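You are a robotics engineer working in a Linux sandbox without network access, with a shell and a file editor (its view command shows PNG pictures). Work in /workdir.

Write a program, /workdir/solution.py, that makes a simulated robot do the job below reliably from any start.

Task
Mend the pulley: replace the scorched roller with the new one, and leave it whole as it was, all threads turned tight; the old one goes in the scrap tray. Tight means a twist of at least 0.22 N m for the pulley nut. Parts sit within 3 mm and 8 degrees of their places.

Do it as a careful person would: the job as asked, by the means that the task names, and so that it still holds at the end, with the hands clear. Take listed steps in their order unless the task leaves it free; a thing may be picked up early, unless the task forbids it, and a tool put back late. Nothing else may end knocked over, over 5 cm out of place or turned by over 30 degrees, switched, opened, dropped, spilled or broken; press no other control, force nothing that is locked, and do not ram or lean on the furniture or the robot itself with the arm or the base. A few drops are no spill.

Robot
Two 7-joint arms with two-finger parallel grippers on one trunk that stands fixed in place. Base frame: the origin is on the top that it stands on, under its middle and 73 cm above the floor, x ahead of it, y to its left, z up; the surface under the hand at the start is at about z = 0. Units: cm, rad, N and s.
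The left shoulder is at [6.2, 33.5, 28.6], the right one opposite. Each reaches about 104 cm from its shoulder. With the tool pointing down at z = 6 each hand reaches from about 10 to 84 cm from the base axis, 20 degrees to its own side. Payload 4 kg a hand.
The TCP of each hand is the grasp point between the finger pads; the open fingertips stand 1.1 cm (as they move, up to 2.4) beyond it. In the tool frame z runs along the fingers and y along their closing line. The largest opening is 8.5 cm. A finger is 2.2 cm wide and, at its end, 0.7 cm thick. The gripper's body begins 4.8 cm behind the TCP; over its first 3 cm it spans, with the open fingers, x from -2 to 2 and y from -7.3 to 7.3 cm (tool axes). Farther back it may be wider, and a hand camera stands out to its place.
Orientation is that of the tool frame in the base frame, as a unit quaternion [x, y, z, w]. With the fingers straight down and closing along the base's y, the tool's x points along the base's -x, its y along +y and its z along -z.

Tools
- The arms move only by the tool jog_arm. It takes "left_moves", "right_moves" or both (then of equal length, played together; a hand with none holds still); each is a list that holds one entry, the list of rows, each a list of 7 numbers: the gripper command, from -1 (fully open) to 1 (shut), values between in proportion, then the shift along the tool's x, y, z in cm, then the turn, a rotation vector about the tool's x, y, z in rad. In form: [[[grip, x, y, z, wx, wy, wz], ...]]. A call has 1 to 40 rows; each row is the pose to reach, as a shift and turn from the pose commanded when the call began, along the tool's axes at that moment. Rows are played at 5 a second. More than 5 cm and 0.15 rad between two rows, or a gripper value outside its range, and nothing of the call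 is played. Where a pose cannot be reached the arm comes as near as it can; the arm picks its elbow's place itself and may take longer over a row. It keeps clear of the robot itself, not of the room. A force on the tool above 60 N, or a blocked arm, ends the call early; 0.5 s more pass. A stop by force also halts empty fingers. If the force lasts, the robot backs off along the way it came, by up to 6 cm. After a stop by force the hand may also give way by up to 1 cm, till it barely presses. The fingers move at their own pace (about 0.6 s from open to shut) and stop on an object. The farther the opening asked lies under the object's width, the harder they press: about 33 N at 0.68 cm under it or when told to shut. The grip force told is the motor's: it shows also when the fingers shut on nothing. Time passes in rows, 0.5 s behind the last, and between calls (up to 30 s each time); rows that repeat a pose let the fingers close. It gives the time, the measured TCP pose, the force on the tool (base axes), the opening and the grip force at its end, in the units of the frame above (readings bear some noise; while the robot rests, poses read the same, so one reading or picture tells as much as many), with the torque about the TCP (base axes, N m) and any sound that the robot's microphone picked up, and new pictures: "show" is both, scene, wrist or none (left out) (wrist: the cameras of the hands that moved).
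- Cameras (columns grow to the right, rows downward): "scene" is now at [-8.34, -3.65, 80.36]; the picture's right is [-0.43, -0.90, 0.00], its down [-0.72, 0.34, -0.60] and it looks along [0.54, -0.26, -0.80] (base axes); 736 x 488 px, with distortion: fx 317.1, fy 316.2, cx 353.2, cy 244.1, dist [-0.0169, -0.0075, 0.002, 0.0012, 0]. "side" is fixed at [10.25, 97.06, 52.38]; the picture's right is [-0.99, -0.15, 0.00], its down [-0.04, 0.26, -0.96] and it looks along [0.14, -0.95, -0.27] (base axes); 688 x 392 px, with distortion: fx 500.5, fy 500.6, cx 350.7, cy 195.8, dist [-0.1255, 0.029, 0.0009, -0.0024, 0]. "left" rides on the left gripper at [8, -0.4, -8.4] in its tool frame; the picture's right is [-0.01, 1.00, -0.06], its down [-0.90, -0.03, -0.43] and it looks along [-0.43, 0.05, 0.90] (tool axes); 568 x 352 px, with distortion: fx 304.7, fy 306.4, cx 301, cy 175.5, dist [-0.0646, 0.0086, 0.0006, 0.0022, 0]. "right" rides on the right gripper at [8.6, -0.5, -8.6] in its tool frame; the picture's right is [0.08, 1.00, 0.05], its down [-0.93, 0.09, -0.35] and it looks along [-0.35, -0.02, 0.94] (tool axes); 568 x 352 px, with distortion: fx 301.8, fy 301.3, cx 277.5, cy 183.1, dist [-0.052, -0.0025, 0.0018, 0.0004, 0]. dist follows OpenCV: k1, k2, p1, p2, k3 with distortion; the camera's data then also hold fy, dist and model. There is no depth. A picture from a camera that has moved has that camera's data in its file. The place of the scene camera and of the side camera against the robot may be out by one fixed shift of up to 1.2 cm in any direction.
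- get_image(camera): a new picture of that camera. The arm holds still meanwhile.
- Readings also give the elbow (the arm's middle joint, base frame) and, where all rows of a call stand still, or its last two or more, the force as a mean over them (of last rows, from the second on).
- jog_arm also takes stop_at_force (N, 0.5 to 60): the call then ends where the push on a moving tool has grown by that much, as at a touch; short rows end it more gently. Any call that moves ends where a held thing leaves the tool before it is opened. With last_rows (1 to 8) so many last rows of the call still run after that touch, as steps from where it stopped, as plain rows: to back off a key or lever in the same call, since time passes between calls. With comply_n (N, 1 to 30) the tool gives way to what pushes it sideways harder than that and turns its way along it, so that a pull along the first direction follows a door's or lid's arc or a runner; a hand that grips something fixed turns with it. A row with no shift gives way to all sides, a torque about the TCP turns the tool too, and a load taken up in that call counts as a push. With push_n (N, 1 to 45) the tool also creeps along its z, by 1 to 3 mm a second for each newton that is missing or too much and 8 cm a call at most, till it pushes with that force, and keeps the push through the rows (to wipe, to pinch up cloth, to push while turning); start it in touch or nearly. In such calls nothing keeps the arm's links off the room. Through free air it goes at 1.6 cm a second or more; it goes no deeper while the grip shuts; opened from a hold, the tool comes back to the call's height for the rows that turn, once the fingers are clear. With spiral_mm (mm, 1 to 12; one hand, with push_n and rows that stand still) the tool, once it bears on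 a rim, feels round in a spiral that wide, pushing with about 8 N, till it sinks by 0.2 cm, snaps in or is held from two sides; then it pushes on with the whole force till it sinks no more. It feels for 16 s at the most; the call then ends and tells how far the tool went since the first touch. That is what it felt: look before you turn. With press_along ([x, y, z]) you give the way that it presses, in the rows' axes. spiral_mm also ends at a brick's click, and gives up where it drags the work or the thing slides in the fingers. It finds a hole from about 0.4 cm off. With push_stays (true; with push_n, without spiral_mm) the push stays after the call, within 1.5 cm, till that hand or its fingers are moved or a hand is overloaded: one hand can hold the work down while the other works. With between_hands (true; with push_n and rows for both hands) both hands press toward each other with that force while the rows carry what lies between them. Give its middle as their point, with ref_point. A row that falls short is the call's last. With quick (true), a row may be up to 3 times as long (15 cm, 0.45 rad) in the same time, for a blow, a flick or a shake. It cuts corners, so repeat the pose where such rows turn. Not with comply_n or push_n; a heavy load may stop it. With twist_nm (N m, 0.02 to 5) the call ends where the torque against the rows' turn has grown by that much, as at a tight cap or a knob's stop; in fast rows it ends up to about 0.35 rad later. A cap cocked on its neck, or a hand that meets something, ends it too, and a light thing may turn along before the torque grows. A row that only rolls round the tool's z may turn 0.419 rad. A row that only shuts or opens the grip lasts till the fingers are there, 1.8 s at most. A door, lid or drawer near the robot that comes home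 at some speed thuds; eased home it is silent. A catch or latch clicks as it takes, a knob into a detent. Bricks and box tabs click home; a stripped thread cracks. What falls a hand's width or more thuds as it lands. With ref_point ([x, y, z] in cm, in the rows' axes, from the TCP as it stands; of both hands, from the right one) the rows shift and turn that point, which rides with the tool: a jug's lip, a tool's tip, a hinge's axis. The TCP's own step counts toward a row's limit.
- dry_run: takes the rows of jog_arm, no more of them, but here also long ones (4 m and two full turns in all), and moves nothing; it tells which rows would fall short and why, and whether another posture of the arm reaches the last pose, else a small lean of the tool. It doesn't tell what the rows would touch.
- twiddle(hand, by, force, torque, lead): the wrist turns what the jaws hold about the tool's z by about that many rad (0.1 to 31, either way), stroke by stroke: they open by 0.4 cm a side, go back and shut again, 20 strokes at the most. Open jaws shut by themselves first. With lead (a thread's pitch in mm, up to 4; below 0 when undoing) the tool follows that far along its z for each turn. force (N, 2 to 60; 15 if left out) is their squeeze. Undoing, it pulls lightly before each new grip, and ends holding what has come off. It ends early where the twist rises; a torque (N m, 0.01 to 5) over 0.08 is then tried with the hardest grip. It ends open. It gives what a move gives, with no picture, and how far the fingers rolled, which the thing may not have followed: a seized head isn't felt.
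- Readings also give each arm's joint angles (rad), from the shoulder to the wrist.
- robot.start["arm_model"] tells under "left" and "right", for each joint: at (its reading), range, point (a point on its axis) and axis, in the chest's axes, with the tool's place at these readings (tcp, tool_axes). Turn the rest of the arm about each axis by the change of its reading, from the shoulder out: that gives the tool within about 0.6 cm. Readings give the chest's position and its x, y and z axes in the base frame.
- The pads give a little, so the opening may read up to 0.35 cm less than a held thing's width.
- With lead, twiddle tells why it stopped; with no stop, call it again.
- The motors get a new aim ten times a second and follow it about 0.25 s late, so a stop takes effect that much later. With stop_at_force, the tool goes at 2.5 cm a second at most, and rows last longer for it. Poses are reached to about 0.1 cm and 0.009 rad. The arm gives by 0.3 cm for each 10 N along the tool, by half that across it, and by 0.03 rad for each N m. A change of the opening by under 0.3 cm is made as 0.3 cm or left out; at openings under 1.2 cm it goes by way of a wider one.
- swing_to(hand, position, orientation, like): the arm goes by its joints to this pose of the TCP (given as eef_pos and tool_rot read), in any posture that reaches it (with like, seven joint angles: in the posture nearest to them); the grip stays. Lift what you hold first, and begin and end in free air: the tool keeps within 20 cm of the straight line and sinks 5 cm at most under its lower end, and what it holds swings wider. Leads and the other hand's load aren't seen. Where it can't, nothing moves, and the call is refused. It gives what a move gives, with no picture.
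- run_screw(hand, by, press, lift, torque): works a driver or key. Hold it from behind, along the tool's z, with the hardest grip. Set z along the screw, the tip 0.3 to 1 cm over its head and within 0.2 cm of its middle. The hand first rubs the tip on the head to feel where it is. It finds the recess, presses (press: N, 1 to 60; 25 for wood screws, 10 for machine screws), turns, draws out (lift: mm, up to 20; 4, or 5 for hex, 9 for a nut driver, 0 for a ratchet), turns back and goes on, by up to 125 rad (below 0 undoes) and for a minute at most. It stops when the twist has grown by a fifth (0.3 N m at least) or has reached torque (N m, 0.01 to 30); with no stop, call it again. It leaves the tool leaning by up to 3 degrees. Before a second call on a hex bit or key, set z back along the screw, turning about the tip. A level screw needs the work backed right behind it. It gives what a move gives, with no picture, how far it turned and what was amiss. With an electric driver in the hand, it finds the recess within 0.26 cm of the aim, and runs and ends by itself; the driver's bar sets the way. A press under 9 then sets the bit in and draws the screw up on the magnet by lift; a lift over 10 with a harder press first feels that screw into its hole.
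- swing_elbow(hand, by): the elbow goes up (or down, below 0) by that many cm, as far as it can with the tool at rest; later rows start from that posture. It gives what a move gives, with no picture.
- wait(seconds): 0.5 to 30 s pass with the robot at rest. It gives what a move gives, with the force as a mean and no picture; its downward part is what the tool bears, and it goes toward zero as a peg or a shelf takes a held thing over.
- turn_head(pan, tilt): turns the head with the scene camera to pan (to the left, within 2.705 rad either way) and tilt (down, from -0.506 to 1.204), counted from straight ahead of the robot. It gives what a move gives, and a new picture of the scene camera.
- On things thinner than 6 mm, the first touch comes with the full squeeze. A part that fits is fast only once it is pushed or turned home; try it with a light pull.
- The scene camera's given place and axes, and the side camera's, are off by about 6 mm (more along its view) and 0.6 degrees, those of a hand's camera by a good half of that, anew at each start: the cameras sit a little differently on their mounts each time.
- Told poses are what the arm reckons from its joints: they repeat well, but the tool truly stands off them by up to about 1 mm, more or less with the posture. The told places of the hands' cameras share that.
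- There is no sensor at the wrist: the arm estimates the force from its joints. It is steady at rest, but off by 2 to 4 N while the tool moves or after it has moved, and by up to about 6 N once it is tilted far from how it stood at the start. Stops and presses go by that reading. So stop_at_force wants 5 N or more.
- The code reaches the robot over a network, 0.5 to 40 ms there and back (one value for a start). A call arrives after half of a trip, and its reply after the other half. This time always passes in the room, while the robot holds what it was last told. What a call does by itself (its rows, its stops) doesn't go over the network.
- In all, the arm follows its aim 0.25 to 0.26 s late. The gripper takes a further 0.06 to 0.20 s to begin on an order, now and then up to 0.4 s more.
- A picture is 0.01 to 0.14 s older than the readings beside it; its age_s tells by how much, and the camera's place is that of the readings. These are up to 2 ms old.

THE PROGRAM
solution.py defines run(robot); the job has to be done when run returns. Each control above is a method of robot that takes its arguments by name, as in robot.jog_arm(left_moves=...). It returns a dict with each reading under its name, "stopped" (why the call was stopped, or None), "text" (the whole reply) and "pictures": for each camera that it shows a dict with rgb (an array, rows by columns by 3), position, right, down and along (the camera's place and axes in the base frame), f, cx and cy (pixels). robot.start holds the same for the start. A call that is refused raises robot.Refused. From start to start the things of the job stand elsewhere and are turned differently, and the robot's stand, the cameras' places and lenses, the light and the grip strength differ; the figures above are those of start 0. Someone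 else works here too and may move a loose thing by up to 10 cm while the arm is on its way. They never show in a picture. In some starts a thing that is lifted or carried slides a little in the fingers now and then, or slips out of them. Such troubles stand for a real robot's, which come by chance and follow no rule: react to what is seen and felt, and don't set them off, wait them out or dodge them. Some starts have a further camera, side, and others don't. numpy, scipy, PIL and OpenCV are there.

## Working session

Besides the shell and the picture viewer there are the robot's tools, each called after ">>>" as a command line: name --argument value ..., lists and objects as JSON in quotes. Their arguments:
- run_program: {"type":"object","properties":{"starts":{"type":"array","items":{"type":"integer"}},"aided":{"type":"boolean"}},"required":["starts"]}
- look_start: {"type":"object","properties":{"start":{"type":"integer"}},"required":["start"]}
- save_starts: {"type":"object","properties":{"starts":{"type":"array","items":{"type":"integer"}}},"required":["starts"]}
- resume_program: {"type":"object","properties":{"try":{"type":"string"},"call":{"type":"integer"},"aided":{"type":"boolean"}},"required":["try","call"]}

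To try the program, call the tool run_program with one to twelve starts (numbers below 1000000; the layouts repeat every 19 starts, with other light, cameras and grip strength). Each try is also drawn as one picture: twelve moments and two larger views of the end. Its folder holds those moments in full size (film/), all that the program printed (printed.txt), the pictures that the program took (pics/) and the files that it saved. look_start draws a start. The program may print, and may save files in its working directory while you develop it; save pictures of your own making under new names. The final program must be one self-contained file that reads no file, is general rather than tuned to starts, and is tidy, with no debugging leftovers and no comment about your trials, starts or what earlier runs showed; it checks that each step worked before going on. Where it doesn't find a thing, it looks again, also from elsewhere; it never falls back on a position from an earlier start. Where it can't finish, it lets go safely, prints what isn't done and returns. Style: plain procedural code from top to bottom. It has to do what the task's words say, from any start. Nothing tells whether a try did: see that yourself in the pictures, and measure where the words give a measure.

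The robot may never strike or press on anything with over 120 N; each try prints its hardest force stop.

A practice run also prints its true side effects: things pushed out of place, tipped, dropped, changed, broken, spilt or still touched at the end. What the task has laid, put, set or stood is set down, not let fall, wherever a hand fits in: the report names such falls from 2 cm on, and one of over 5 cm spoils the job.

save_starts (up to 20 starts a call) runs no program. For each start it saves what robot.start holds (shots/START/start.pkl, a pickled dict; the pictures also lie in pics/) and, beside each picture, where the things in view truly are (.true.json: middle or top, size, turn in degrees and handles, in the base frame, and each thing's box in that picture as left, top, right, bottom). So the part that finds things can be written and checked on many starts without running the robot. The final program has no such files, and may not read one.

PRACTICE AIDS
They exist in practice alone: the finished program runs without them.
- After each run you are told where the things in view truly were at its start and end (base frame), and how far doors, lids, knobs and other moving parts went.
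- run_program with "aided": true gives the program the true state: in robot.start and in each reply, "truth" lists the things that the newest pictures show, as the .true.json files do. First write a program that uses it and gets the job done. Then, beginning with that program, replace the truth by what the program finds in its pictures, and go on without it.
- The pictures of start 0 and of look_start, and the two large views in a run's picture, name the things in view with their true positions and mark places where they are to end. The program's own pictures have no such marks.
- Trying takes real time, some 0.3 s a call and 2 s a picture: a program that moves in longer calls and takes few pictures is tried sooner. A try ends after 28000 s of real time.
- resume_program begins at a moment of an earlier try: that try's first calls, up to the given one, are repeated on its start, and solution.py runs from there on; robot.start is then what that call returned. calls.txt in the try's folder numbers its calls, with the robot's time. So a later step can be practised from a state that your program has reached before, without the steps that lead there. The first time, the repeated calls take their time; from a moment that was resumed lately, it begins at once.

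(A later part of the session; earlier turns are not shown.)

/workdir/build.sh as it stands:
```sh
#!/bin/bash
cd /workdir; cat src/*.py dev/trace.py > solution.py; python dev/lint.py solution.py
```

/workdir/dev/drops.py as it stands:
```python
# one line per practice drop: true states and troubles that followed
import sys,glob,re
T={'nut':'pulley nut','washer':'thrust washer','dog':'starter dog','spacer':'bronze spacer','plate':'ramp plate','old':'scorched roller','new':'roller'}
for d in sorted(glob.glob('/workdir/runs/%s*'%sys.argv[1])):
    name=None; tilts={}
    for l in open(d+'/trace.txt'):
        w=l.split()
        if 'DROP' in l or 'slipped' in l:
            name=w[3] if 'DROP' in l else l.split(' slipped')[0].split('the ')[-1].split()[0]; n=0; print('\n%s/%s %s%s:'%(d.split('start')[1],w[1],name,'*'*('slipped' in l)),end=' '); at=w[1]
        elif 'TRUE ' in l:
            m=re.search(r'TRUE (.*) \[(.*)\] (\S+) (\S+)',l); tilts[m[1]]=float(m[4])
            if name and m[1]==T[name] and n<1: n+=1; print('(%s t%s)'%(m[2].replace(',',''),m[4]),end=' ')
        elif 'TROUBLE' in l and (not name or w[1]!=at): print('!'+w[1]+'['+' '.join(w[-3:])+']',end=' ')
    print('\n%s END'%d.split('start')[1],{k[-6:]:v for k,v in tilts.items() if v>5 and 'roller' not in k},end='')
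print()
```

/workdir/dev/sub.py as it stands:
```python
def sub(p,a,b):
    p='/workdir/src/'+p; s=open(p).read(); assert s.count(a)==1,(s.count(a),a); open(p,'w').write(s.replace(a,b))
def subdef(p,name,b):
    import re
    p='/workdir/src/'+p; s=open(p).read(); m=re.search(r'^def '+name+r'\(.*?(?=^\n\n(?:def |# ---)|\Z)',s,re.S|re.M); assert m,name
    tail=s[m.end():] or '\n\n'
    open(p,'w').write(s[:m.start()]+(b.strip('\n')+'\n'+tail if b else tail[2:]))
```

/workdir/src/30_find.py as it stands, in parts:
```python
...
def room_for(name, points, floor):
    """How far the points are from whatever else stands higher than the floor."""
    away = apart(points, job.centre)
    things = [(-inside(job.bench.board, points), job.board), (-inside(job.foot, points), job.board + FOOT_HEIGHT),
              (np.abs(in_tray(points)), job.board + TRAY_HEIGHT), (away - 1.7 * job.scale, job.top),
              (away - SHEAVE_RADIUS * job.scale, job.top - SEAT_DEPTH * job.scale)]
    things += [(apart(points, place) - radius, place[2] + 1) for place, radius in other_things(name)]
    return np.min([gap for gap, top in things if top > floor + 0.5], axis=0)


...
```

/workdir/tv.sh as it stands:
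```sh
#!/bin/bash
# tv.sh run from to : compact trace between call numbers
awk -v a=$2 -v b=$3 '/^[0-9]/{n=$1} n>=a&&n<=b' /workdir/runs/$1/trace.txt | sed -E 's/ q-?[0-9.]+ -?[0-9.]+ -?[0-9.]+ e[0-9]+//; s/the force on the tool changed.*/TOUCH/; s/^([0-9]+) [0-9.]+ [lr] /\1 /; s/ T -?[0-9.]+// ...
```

>>> run_program --starts '[2,3,8,9,10,11,12,13]' --aided true

```text
start 2: the program ran to its end; ended at 442 s after 422 calls; force stops 0; side effects: va ramp was dropped, not set down; picture: runs/040_start2/film.png
truly, at the start (base frame, cm): roller middle [26.5, -0.3, 5.8], turned -75.0 degrees; roller middle [37.1, 6.8, 1.7], turned -31.0 degrees; roller middle [23.3, 0.7, 5.8], turned -135.0 degrees; ramp plate middle [25.6, 3.1, 7.7], turned -75.0 degrees; starter dog middle [25.6, 3.1, 9.8], turned -75.0 degrees; bronze spacer middle [25.6, 3.1, 8.9], turned -75.0 degrees; thrust washer middle [25.6, 3.1, 10.5], turned -75.0 degrees; pulley nut middle [25.6, 3.1, 11.3], turned -75.0 degrees; scrap tray top [34.3, -9.7, 1.1], turned 102.0 degrees; pulley leaflet middle [50.6, 3.5, 12.2], turned -79.0 degrees; scrap tray middle [34.3, -9.7, 1.9], turned 102.0 degrees; sliding sheave middle [25.6, 3.1, 6.4], turned -75.0 degrees; pulley board middle [24.5, 4.0, 0.3], turned -81.0 degrees
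truly, at the end (base frame, cm): roller middle [26.5, -0.3, 5.8], turned -75.0 degrees; roller middle [28.8, 2.1, 5.8], turned -15.0 degrees; roller middle [28.0, 5.5, 5.8], turned 45.0 degrees; roller middle [24.7, 6.2, 5.8], turned 105.0 degrees; roller middle [22.4, 3.8, 5.8], turned 165.0 degrees; roller middle [23.2, 0.6, 5.8], turned -135.0 degrees; ramp plate middle [27.1, 11.6, 5.5], turned -56.0 degrees; starter dog middle [29.7, -30.4, -0.1], turned -91.0 degrees; bronze spacer middle [37.5, 46.0, -0.1], turned -47.0 degrees; thrust washer middle [28.6, -23.9, -0.3], turned -92.0 degrees; pulley nut middle [35.1, -23.5, 0.0], turned 150.0 degrees; scorched roller middle [34.2, -9.7, 2.1], turned -60.0 degrees; scrap tray top [34.3, -9.7, 1.1], turned 102.0 degrees; yellow t-shirt middle [18.5, 52.2, 3.0], its own corners (two of the hem, then the upper outer ends) [[10.5, 51.4, -0.4], [17.7, 54.4, -0.4], [21.6, 42.7, -0.4], [11.4, 58.5, -0.2]], the middle of its top edge [28.4, 48.4, -0.4], 17% lying open
The pulley is not mended. Not done: put the plate on, and all that follows.
real 531 s, cpu 12

start 3: the program ran to its end; ended at 368 s after 316 calls; force stops 0; side effects: none; picture: runs/040_start3/film.png
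truly, at the start (base frame, cm): roller middle [37.3, -2.2, 6.5], turned -93.0 degrees; roller middle [33.2, -15.9, 1.8], turned 111.0 degrees; roller middle [33.9, -0.3, 6.5], turned -153.0 degrees; ramp plate middle [37.4, 1.6, 8.7], turned -93.0 degrees; starter dog middle [37.5, 1.6, 11.1], turned -93.0 degrees; bronze spacer middle [37.5, 1.6, 10.1], turned -93.0 degrees; thrust washer middle [37.5, 1.6, 11.8], turned -93.0 degrees; pulley nut middle [37.4, 1.6, 12.8], turned -166.0 degrees; scrap tray top [42.0, -13.4, 1.1], turned 2.0 degrees; scrap tray middle [42.0, -13.4, 1.8], turned 2.0 degrees; sliding sheave middle [37.4, 1.6, 7.2], turned -93.0 degrees; pulley board middle [37.4, 1.6, 0.2], turned -93.0 degrees; pulley leaflet middle [63.6, 2.2, 11.9], turned -91.0 degrees
truly, at the end (base frame, cm): roller middle [37.3, -2.3, 6.5], turned -93.0 degrees; roller middle [34.2, 3.6, 6.5], turned 147.0 degrees; roller middle [33.9, -0.3, 6.5], turned -153.0 degrees; ramp plate middle [37.4, 1.5, 8.7], turned -93.0 degrees; starter dog middle [25.3, -30.0, -0.1], turned -143.0 degrees; bronze spacer middle [36.5, 30.5, 0.0], turned -47.0 degrees; thrust washer middle [43.0, 29.1, -0.3], turned -47.0 degrees; pulley nut middle [27.5, 13.6, 1.4], turned 75.0 degrees; scorched roller middle [41.8, -13.5, 2.2], turned 136.0 degrees; scrap tray top [41.9, -13.7, 1.1], turned 3.0 degrees; sliding sheave middle [37.4, 1.5, 7.2], turned -93.0 degrees; pulley board middle [37.4, 1.5, 0.2], turned -93.0 degrees; scrap tray middle [41.9, -13.7, 1.8], turned 3.0 degrees; pulley leaflet middle [63.6, 2.2, 11.9], turned -91.0 degrees
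practice ends: plate is on
real 486 s, cpu 7

start 8: the program ran to its end; ended at 557 s after 503 calls; force stops 1, the hardest at 60 N; side effects: none; picture: runs/040_start8/film.png
truly, at the start (base frame, cm): roller middle [21.3, -4.9, 6.2], turned -107.0 degrees; roller middle [15.6, -12.7, 1.6], turned -86.0 degrees; ramp plate middle [22.3, -1.2, 8.3], turned -107.0 degrees; starter dog middle [22.4, -1.2, 10.6], turned -107.0 degrees; bronze spacer middle [22.4, -1.3, 9.6], turned -107.0 degrees; thrust washer middle [22.4, -1.2, 11.3], turned -107.0 degrees; pulley nut middle [22.4, -1.3, 12.4], turned -115.0 degrees; scrap tray top [25.2, -20.7, 0.9], turned 49.0 degrees; degreaser spray middle [36.6, -42.9, 12.8], turned 61.0 degrees; pulley leaflet middle [47.3, -1.8, 12.2], turned -95.0 degrees; scrap tray middle [25.2, -20.7, 1.7], turned 49.0 degrees; sliding sheave middle [22.4, -1.3, 6.9], turned -107.0 degrees; fork oil bottle middle [46.5, 37.5, 10.2], turned 97.0 degrees
truly, at the end (base frame, cm): roller middle [21.3, -5.0, 6.2], turned -107.0 degrees; roller middle [24.9, -4.0, 6.2], turned -47.0 degrees; roller middle [26.1, -0.4, 6.2], turned 13.0 degrees; roller middle [23.5, 2.3, 6.2], turned 73.0 degrees; roller middle [32.5, 29.3, 0.6], turned -127.0 degrees; roller middle [18.8, -2.2, 6.2], turned -167.0 degrees; ramp plate middle [29.4, 13.2, 1.4], turned -6.0 degrees; starter dog middle [28.6, -31.9, -0.2], turned -87.0 degrees; bronze spacer middle [19.9, 12.2, 1.1], turned -117.0 degrees; thrust washer middle [32.5, 29.8, -0.4], turned -102.0 degrees; pulley nut middle [13.0, 8.8, 1.2], turned 90.0 degrees; scorched roller middle [25.3, -20.8, 2.0], turned 135.0 degrees; scrap tray top [25.2, -20.7, 0.9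], turned 49.0 degrees; degreaser spray middle [36.6, -42.9, 12.8], turned 61.0 degrees; yellow t-shirt middle [27.3, 48.7, 2.7], its own corners (two of the hem, then the upper outer ends) [[19.2, 49.9, -0.5], [27.0, 51.0, -0.6], [28.0, 38.7, -0.6], [21.9, 56.5, -0.4]], the middle of its top edge [36.0, 42.6, -0.6], 17% lying open
The pulley is not mended. Not done: seat the new roller, and all that follows.
real 920 s, cpu 40

start 9: the program ran to its end; ended at 373 s after 377 calls; force stops 0; side effects: none; picture: runs/040_start9/film.png
truly, at the start (base frame, cm): roller middle [30.8, -9.0, 2.1], turned -32.0 degrees; roller middle [36.2, 7.4, 6.3], turned 76.0 degrees; roller middle [32.8, 6.5, 6.3], turned 136.0 degrees; ramp plate middle [35.3, 4.1, 8.3], turned -104.0 degrees; starter dog middle [35.3, 4.1, 10.5], turned -104.0 degrees; bronze spacer middle [35.3, 4.1, 9.5], turned -104.0 degrees; thrust washer middle [35.3, 4.1, 11.2], turned -104.0 degrees; pulley nut middle [35.3, 4.1, 12.1], turned -136.0 degrees; scrap tray top [38.9, -15.0, 1.5], turned 67.0 degrees; scrap tray middle [38.9, -15.0, 2.2], turned 67.0 degrees; sliding sheave middle [35.3, 4.1, 7.0], turned -104.0 degrees; pulley leaflet middle [60.0, -3.5, 12.3], turned -98.0 degrees; degreaser spray middle [30.5, -40.0, 13.4], turned 13.0 degrees; pulley board middle [34.7, 2.5, 0.6], turned -100.0 degrees; yellow t-shirt middle [44.7, 50.0, 3.4], its own corners (two of the hem, then the upper outer ends) [[36.9, 51.9, 0.1], [44.7, 52.3, 0.0], [44.6, 40.0, 0.0], [40.1, 58.3, 0.2]], the middle of its top edge [52.8, 43.2, 0.1], 17% lying open
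truly, at the end (base frame, cm): roller middle [34.4, 0.6, 6.3], turned -104.0 degrees; roller middle [38.7, 30.0, 1.7], turned 77.0 degrees; roller middle [38.6, 5.0, 6.3], turned 16.0 degrees; roller middle [36.2, 7.4, 6.3], turned 76.0 degrees; roller middle [32.8, 6.4, 6.3], turned 136.0 degrees; roller middle [31.9, 3.0, 6.3], turned -164.0 degrees; ramp plate middle [40.8, 17.5, 1.9], turned -58.0 degrees; starter dog middle [38.4, 30.1, 0.4], turned -73.0 degrees; bronze spacer middle [45.4, 28.5, 0.4], turned -58.0 degrees; thrust washer middle [29.8, 17.1, 1.3], turned -89.0 degrees; pulley nut middle [31.8, 22.6, 1.7], turned -3.0 degrees; scorched roller middle [38.8, -15.1, 2.4], turned -75.0 degrees; scrap tray top [38.9, -15.0, 1.5], turned 67.0 degrees; degreaser spray middle [30.5, -40.0, 13.4], turned 13.0 degrees
The pulley is not mended. Not done: seat the new roller, and all that follows.
real 477 s, cpu 16

start 10: the program ran to its end; ended at 476 s after 543 calls; force stops 0; side effects: va roller5 on the floor; picture: runs/040_start10/film.png
truly, at the start (base frame, cm): roller middle [29.1, -3.5, 6.7], turned -86.0 degrees; roller middle [27.1, -14.4, 1.9], turned 21.0 degrees; roller middle [25.6, -1.8, 6.7], turned -146.0 degrees; ramp plate middle [28.8, 0.4, 8.8], turned -86.0 degrees; starter dog middle [28.8, 0.4, 11.3], turned -86.0 degrees; bronze spacer middle [28.8, 0.4, 10.2], turned -86.0 degrees; thrust washer middle [28.8, 0.4, 12.0], turned -86.0 degrees; pulley nut middle [28.8, 0.4, 13.1], turned 104.0 degrees; scrap tray top [36.7, -18.6, 1.2], turned -88.0 degrees; pulley leaflet middle [52.9, 5.3, 12.4], turned -81.0 degrees; workshop manual middle [45.8, 41.4, 12.2], turned -155.0 degrees; sliding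 sheave middle [28.8, 0.4, 7.4], turned -86.0 degrees; scrap tray middle [36.7, -18.6, 2.0], turned -88.0 degrees; pulley board middle [27.4, 1.3, 0.4], turned -81.0 degrees
truly, at the end (base frame, cm): roller middle [29.2, -3.5, 6.7], turned -86.0 degrees; roller middle [32.3, -1.2, 6.7], turned -26.0 degrees; roller middle [32.2, 2.7, 6.7], turned 34.0 degrees; roller middle [28.7, 3.2, 7.2], turned -79.0 degrees; roller middle [2.3, -128.9, -72.5], turned -96.0 degrees; roller middle [25.6, -1.8, 6.7], turned -146.0 degrees; ramp plate middle [28.2, -32.0, 0.5], turned -87.0 degrees; starter dog middle [28.9, 21.4, 1.3], turned -90.0 degrees; bronze spacer middle [21.4, 12.3, 1.4], turned -60.0 degrees; thrust washer middle [32.9, 16.9, 1.1], turned -30.0 degrees; pulley nut middle [26.4, 15.3, 1.5], turned 15.0 degrees; scorched roller middle [37.7, -18.8, 2.3], turned 150.0 degrees; scrap tray top [37.7, -18.8, 1.2], turned -95.0 degrees; workshop manual middle [45.8, 41.4, 12.2], turned -155.0 degrees; yellow t-shirt middle [21.2, 49.5, 3.2], its own corners (two of the hem, then the upper outer ends) [[13.2, 48.7, -0.2], [20.4, 51.7, -0.2], [24.4, 40.0, -0.2], [14.1, 55.8, 0.0]], the middle of its top edge [31.2, 45.7, -0.2], 17% lying open
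The pulley is not mended. Not done: seat the new roller, and all that follows.
real 593 s, cpu 58

start 11: the program ran to its end; ended at 330 s after 266 calls; force stops 0; side effects: va ramp was dropped, not set down; picture: runs/040_start11/film.png
truly, at the start (base frame, cm): roller middle [27.5, -15.7, 1.8], turned 167.0 degrees; roller middle [35.1, 5.5, 6.4], turned 79.0 degrees; roller middle [31.6, 4.3, 6.4], turned 139.0 degrees; ramp plate middle [34.3, 1.9, 8.5], turned -101.0 degrees; starter dog middle [34.3, 1.9, 10.8], turned -101.0 degrees; bronze spacer middle [34.3, 1.9, 9.8], turned -101.0 degrees; thrust washer middle [34.3, 1.9, 11.5], turned -101.0 degrees; pulley nut middle [34.3, 1.9, 12.4], turned -101.0 degrees; scrap tray top [35.2, -14.3, 1.2], turned 94.0 degrees; brake cleaner can middle [35.0, -32.1, 9.9], turned -17.0 degrees; pulley leaflet middle [57.3, -6.2, 12.4], turned -106.0 degrees; scrap tray middle [35.2, -14.3, 1.9], turned 94.0 degrees; sliding sheave middle [34.3, 1.9, 7.1], turned -101.0 degrees; pulley board middle [33.9, 2.5, 0.4], turned -104.0 degrees
truly, at the end (base frame, cm): roller middle [37.1, -0.6, 6.4], turned 139.0 degrees; roller middle [35.0, 5.5, 6.4], turned 79.0 degrees; roller middle [31.5, 4.3, 6.4], turned 139.0 degrees; ramp plate middle [34.2, 1.8, 8.5], turned -101.0 degrees; starter dog middle [40.2, 29.4, 0.1], turned -83.0 degrees; bronze spacer middle [33.8, 31.3, 0.2], turned -53.0 degrees; thrust washer middle [31.3, 15.9, 1.1], turned -37.0 degrees; pulley nut middle [31.8, 22.4, 1.4], turned 30.0 degrees; scorched roller middle [35.1, -14.5, 2.2], turned -59.0 degrees; scrap tray top [35.2, -14.3, 1.2], turned 94.0 degrees; sliding sheave middle [34.3, 1.9, 7.1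], turned -101.0 degrees; pulley board middle [33.9, 2.5, 0.4], turned -104.0 degrees; scrap tray middle [35.2, -14.3, 1.9], turned 94.0 degrees; pulley leaflet middle [57.3, -6.2, 12.4], turned -106.0 degrees; brake cleaner can middle [35.0, -32.1, 9.9], turned -17.0 degrees
practice ends: plate is on
real 454 s, cpu 8

start 12: the program ran to its end; ended at 428 s after 361 calls; force stops 0; side effects: none; picture: runs/040_start12/film.png
truly, at the start (base frame, cm): roller middle [27.2, -2.3, 6.4], turned -80.0 degrees; roller middle [36.1, -6.8, 2.0], turned -170.0 degrees; roller middle [23.8, -1.1, 6.4], turned -140.0 degrees; ramp plate middle [26.6, 1.3, 8.5], turned -80.0 degrees; starter dog middle [26.6, 1.3, 10.8], turned -80.0 degrees; bronze spacer middle [26.6, 1.3, 9.8], turned -80.0 degrees; thrust washer middle [26.6, 1.3, 11.5], turned -80.0 degrees; pulley nut middle [26.6, 1.3, 12.5], turned 112.0 degrees; scrap tray top [36.8, -19.0, 1.3], turned -129.0 degrees; pulley leaflet middle [53.0, 4.6, 12.2], turned -81.0 degrees; workshop manual middle [34.4, -46.7, 12.3], turned 109.0 degrees; scrap tray middle [36.8, -19.0, 2.1], turned -129.0 degrees; sliding sheave middle [26.6, 1.3, 7.1], turned -80.0 degrees; pulley board middle [26.6, 1.3, 0.5], turned -80.0 degrees
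truly, at the end (base frame, cm): roller middle [27.4, -2.0, 6.5], turned -80.0 degrees; roller middle [23.3, 2.8, 6.5], turned -20.0 degrees; roller middle [23.9, -0.8, 6.4], turned -140.0 degrees; ramp plate middle [26.7, 1.5, 8.5], turned -81.0 degrees; starter dog middle [30.2, 21.1, 1.4], turned -27.0 degrees; bronze spacer middle [28.2, -26.7, 0.3], turned -98.0 degrees; thrust washer middle [32.7, 14.2, 1.2], turned -23.0 degrees; pulley nut middle [26.1, 15.2, 1.6], turned 135.0 degrees; scorched roller middle [36.7, -19.0, 2.4], turned 165.0 degrees; scrap tray top [36.8, -19.0, 1.3], turned -129.0 degrees; sliding sheave middle [26.8, 1.6, 7.1], turned -80.0 degrees; pulley board middle [26.6, 1.2, 0.5], turned -80.0 degrees; pulley leaflet middle [53.0, 4.6, 12.2], turned -81.0 degrees; scrap tray middle [36.8, -19.0, 2.1], turned -129.0 degrees; workshop manual middle [34.4, -46.7, 12.3], turned 109.0 degrees
practice ends: plate is on
real 570 s, cpu 9

start 13: the program ran to its end; ended at 379 s after 317 calls; force stops 0; side effects: none; picture: runs/040_start13/film.png
truly, at the start (base frame, cm): roller middle [34.9, 9.6, 6.3], turned -79.0 degrees; roller middle [32.4, -2.0, 1.8], turned 15.0 degrees; roller middle [31.4, 10.8, 6.3], turned -139.0 degrees; ramp plate middle [34.2, 13.2, 8.4], turned -79.0 degrees; starter dog middle [34.2, 13.2, 10.7], turned -79.0 degrees; bronze spacer middle [34.2, 13.2, 9.7], turned -79.0 degrees; thrust washer middle [34.2, 13.2, 11.4], turned -79.0 degrees; pulley nut middle [34.2, 13.2, 12.5], turned -49.0 degrees; scrap tray top [41.6, -2.0, 1.1], turned 156.0 degrees; welding rod box middle [40.6, -22.5, 8.3], turned 89.0 degrees; sliding sheave middle [34.2, 13.2, 7.0], turned -79.0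 degrees; pulley leaflet middle [59.1, 14.5, 12.3], turned -83.0 degrees; scrap tray middle [41.6, -2.0, 1.9], turned 156.0 degrees; pulley board middle [33.3, 12.7, 0.3], turned -83.0 degrees
truly, at the end (base frame, cm): roller middle [34.9, 9.6, 6.3], turned -79.0 degrees; roller middle [30.7, 14.4, 6.3], turned -19.0 degrees; roller middle [31.4, 10.7, 6.3], turned -139.0 degrees; ramp plate middle [34.2, 13.1, 8.4], turned -79.0 degrees; starter dog middle [45.2, 52.3, 0.0], turned -73.0 degrees; bronze spacer middle [40.7, 41.7, 0.1], turned 152.0 degrees; thrust washer middle [34.6, 43.2, -0.2], turned -28.0 degrees; pulley nut middle [39.6, 47.7, 0.2], turned 61.0 degrees; scorched roller middle [41.5, -2.0, 2.2], turned 135.0 degrees; scrap tray top [41.6, -2.1, 1.1], turned 156.0 degrees; sliding sheave middle [34.2, 13.2, 7.0], turned -79.0 degrees; pulley board middle [33.3, 12.7, 0.3], turned -83.0 degrees; scrap tray middle [41.6, -2.1, 1.9], turned 156.0 degrees; pulley leaflet middle [59.1, 14.5, 12.3], turned -83.0 degrees; welding rod box middle [40.6, -22.5, 8.3], turned 89.0 degrees
practice ends: plate is on
real 450 s, cpu 9
```

```bash
cd /workdir; python dev/drops.py 040 | grep -v "^$" | cut -c1-330
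```

```text
10/136 plate: (25.8 -12.5 4.1 t23) !170[to be seen] !287[the new roller] !341[the new roller] 
10/402 new*: !435[to be seen] !488[to be seen] !537[to be seen] 
10 END {}
11/208 new: (27.7 -15.1 1.8 t7) 
11/256 plate: (34.2 1.8 8.5 t0) 
11 END {}
12/203 new: (44.2 -4.5 0.6 t90) 
12/271 plate: (22.1 -10.3 4.3 t27) 
12/303 plate: (33.2 23.7 2.3 t8) 
12 END {}
13/145 plate: (34.3 29.0 1.6 t0) 
13/215 new: (32.2 -2.1 1.8 t8) 
13/263 plate: (34.1 29.4 1.6 t0) 
13 END {}
2/199 new: (39.3 8.5 0.4 t143) 
2/285 plate: (27.9 15.7 2.0 t5) 
2/330 plate: (27.1 11.6 5.5 t51) !352[to be seen] !374[to be seen] !396[to be seen] !418[to be seen] 
2 END {' plate': 51.0}
3/224 plate: (37.1 0.1 13.9 t43) 
3/260 plate: (31.5 -23.7 1.2 t9) 
3 END {}
8/157 plate: (28.3 11.3 1.4 t0) 
8/228 new: (32.1 25.4 0.3 t65) !287[the measured one] !347[to be seen] !403[to be seen] !451[to be seen] !499[to be seen] 
8 END {}
9/146 plate: (40.8 17.6 1.9 t0) 
9/217 new: (38.7 30.0 1.7 t159) !284[to be seen] !305[to be seen] !330[to be seen] !351[to be seen] !372[to be seen] 
9 END {}
```

```bash
cd /workdir && ./tv.sh 040_start10 136 292 | grep -E "TRUE|#|grip|let_go" | cut -c1-120 | head -70; echo; ./tv.sh 040_start9 217 284 | grep -E "TRUE|#|grip|let_go" | cut -c1-120
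```

```text
   # 136 DROP plate
   # 136 TROUBLE take the plate off p
      TRUE roller [15.4, -101.1, -67.5] 139.0 119
      TRUE ramp plate [25.8, -12.5, 4.1] -86.0 23
      TRUE scorched roller [25.3, 2.1, 6.7] 154.0 5
      TRUE scrap tray [36.9, -18.7, 2.0] -89.0 0
      TRUE roller [2.3, -128.9, -72.5] -96.0 90
   # 150 plate 0.03 [25.71 -12.62 0.68 1.07] 39.13
   # 158 plate 0.25 [26.09 -11.84 0.57 1.16] 32.45
   # 166 plate 0.03 [25.61 -12.61 0.69 1.09] 39.45
   # 170 TROUBLE take the plate off the plate is nowhere to be seen
   # 184 plate -0.01 [25.26 -9.86 0.97 1.09] 55.38
   # 192 plate 0.21 [26.06 -11.83 0.57 1.16] 32.53
   # 200 plate 0.33 [26.08 -11.99 0.57 1.15] 32.53
      TRUE ramp plate [28.2, -32.0, 0.5] -87.0 0
      TRUE scrap tray [37.7, -18.8, 2.0] -95.0 0
   # 218 plate 0.51 [28.34 -32.07 0.58 1.09] 32.95
   # 218 scale 107.71 107.85 [0.06 0.30 0.05]
   # 222 seats [0.85 0.93 0.10 0.93 0.91 0.92]
      TRUE scorched roller [33.6, -17.2, 20.7] 150.0 17
      TRUE scorched roller [37.7, -18.8, 2.3] 150.0 1
   # 246 new roller
   # 254 new roller
   # 258 new roller
   # 266 new roller
   # 274 new roller
   # 282 new roller [0.36 [28.51 6.04 7.78] False 3.19]
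   # 287 TROUBLE seat the new roller the fingers did not close on the new roller
   # 292 new roller

   # 217 DROP new roller
   # 217 TROUBLE seat the new roller n
   # 222 seats [0.55 0.46 0.51 0.62 0.66 0.58]
   # 236 new roller [0.62 [37.78 1.59 7.34] False 2.36]
      TRUE roller [38.7, 30.0, 1.7] 77.0 159
   # 252 new roller
   # 260 new roller
   # 264 new roller
   # 268 new roller [0.32 [47.82 52.95 0.90] False 0.31]
   # 272 new roller
   # 284 TROUBLE seat the new roller the new roller is nowhere to be seen
```

```bash
cd /workdir && python - <<'E'
exec(open('dev/sub.py').read())
sub('30_find.py','''- radius, place[2] + 1) for''','''- radius, place[2] + 2.5) for''')
E
./build.sh
```

```text
unused: ['_N']
```

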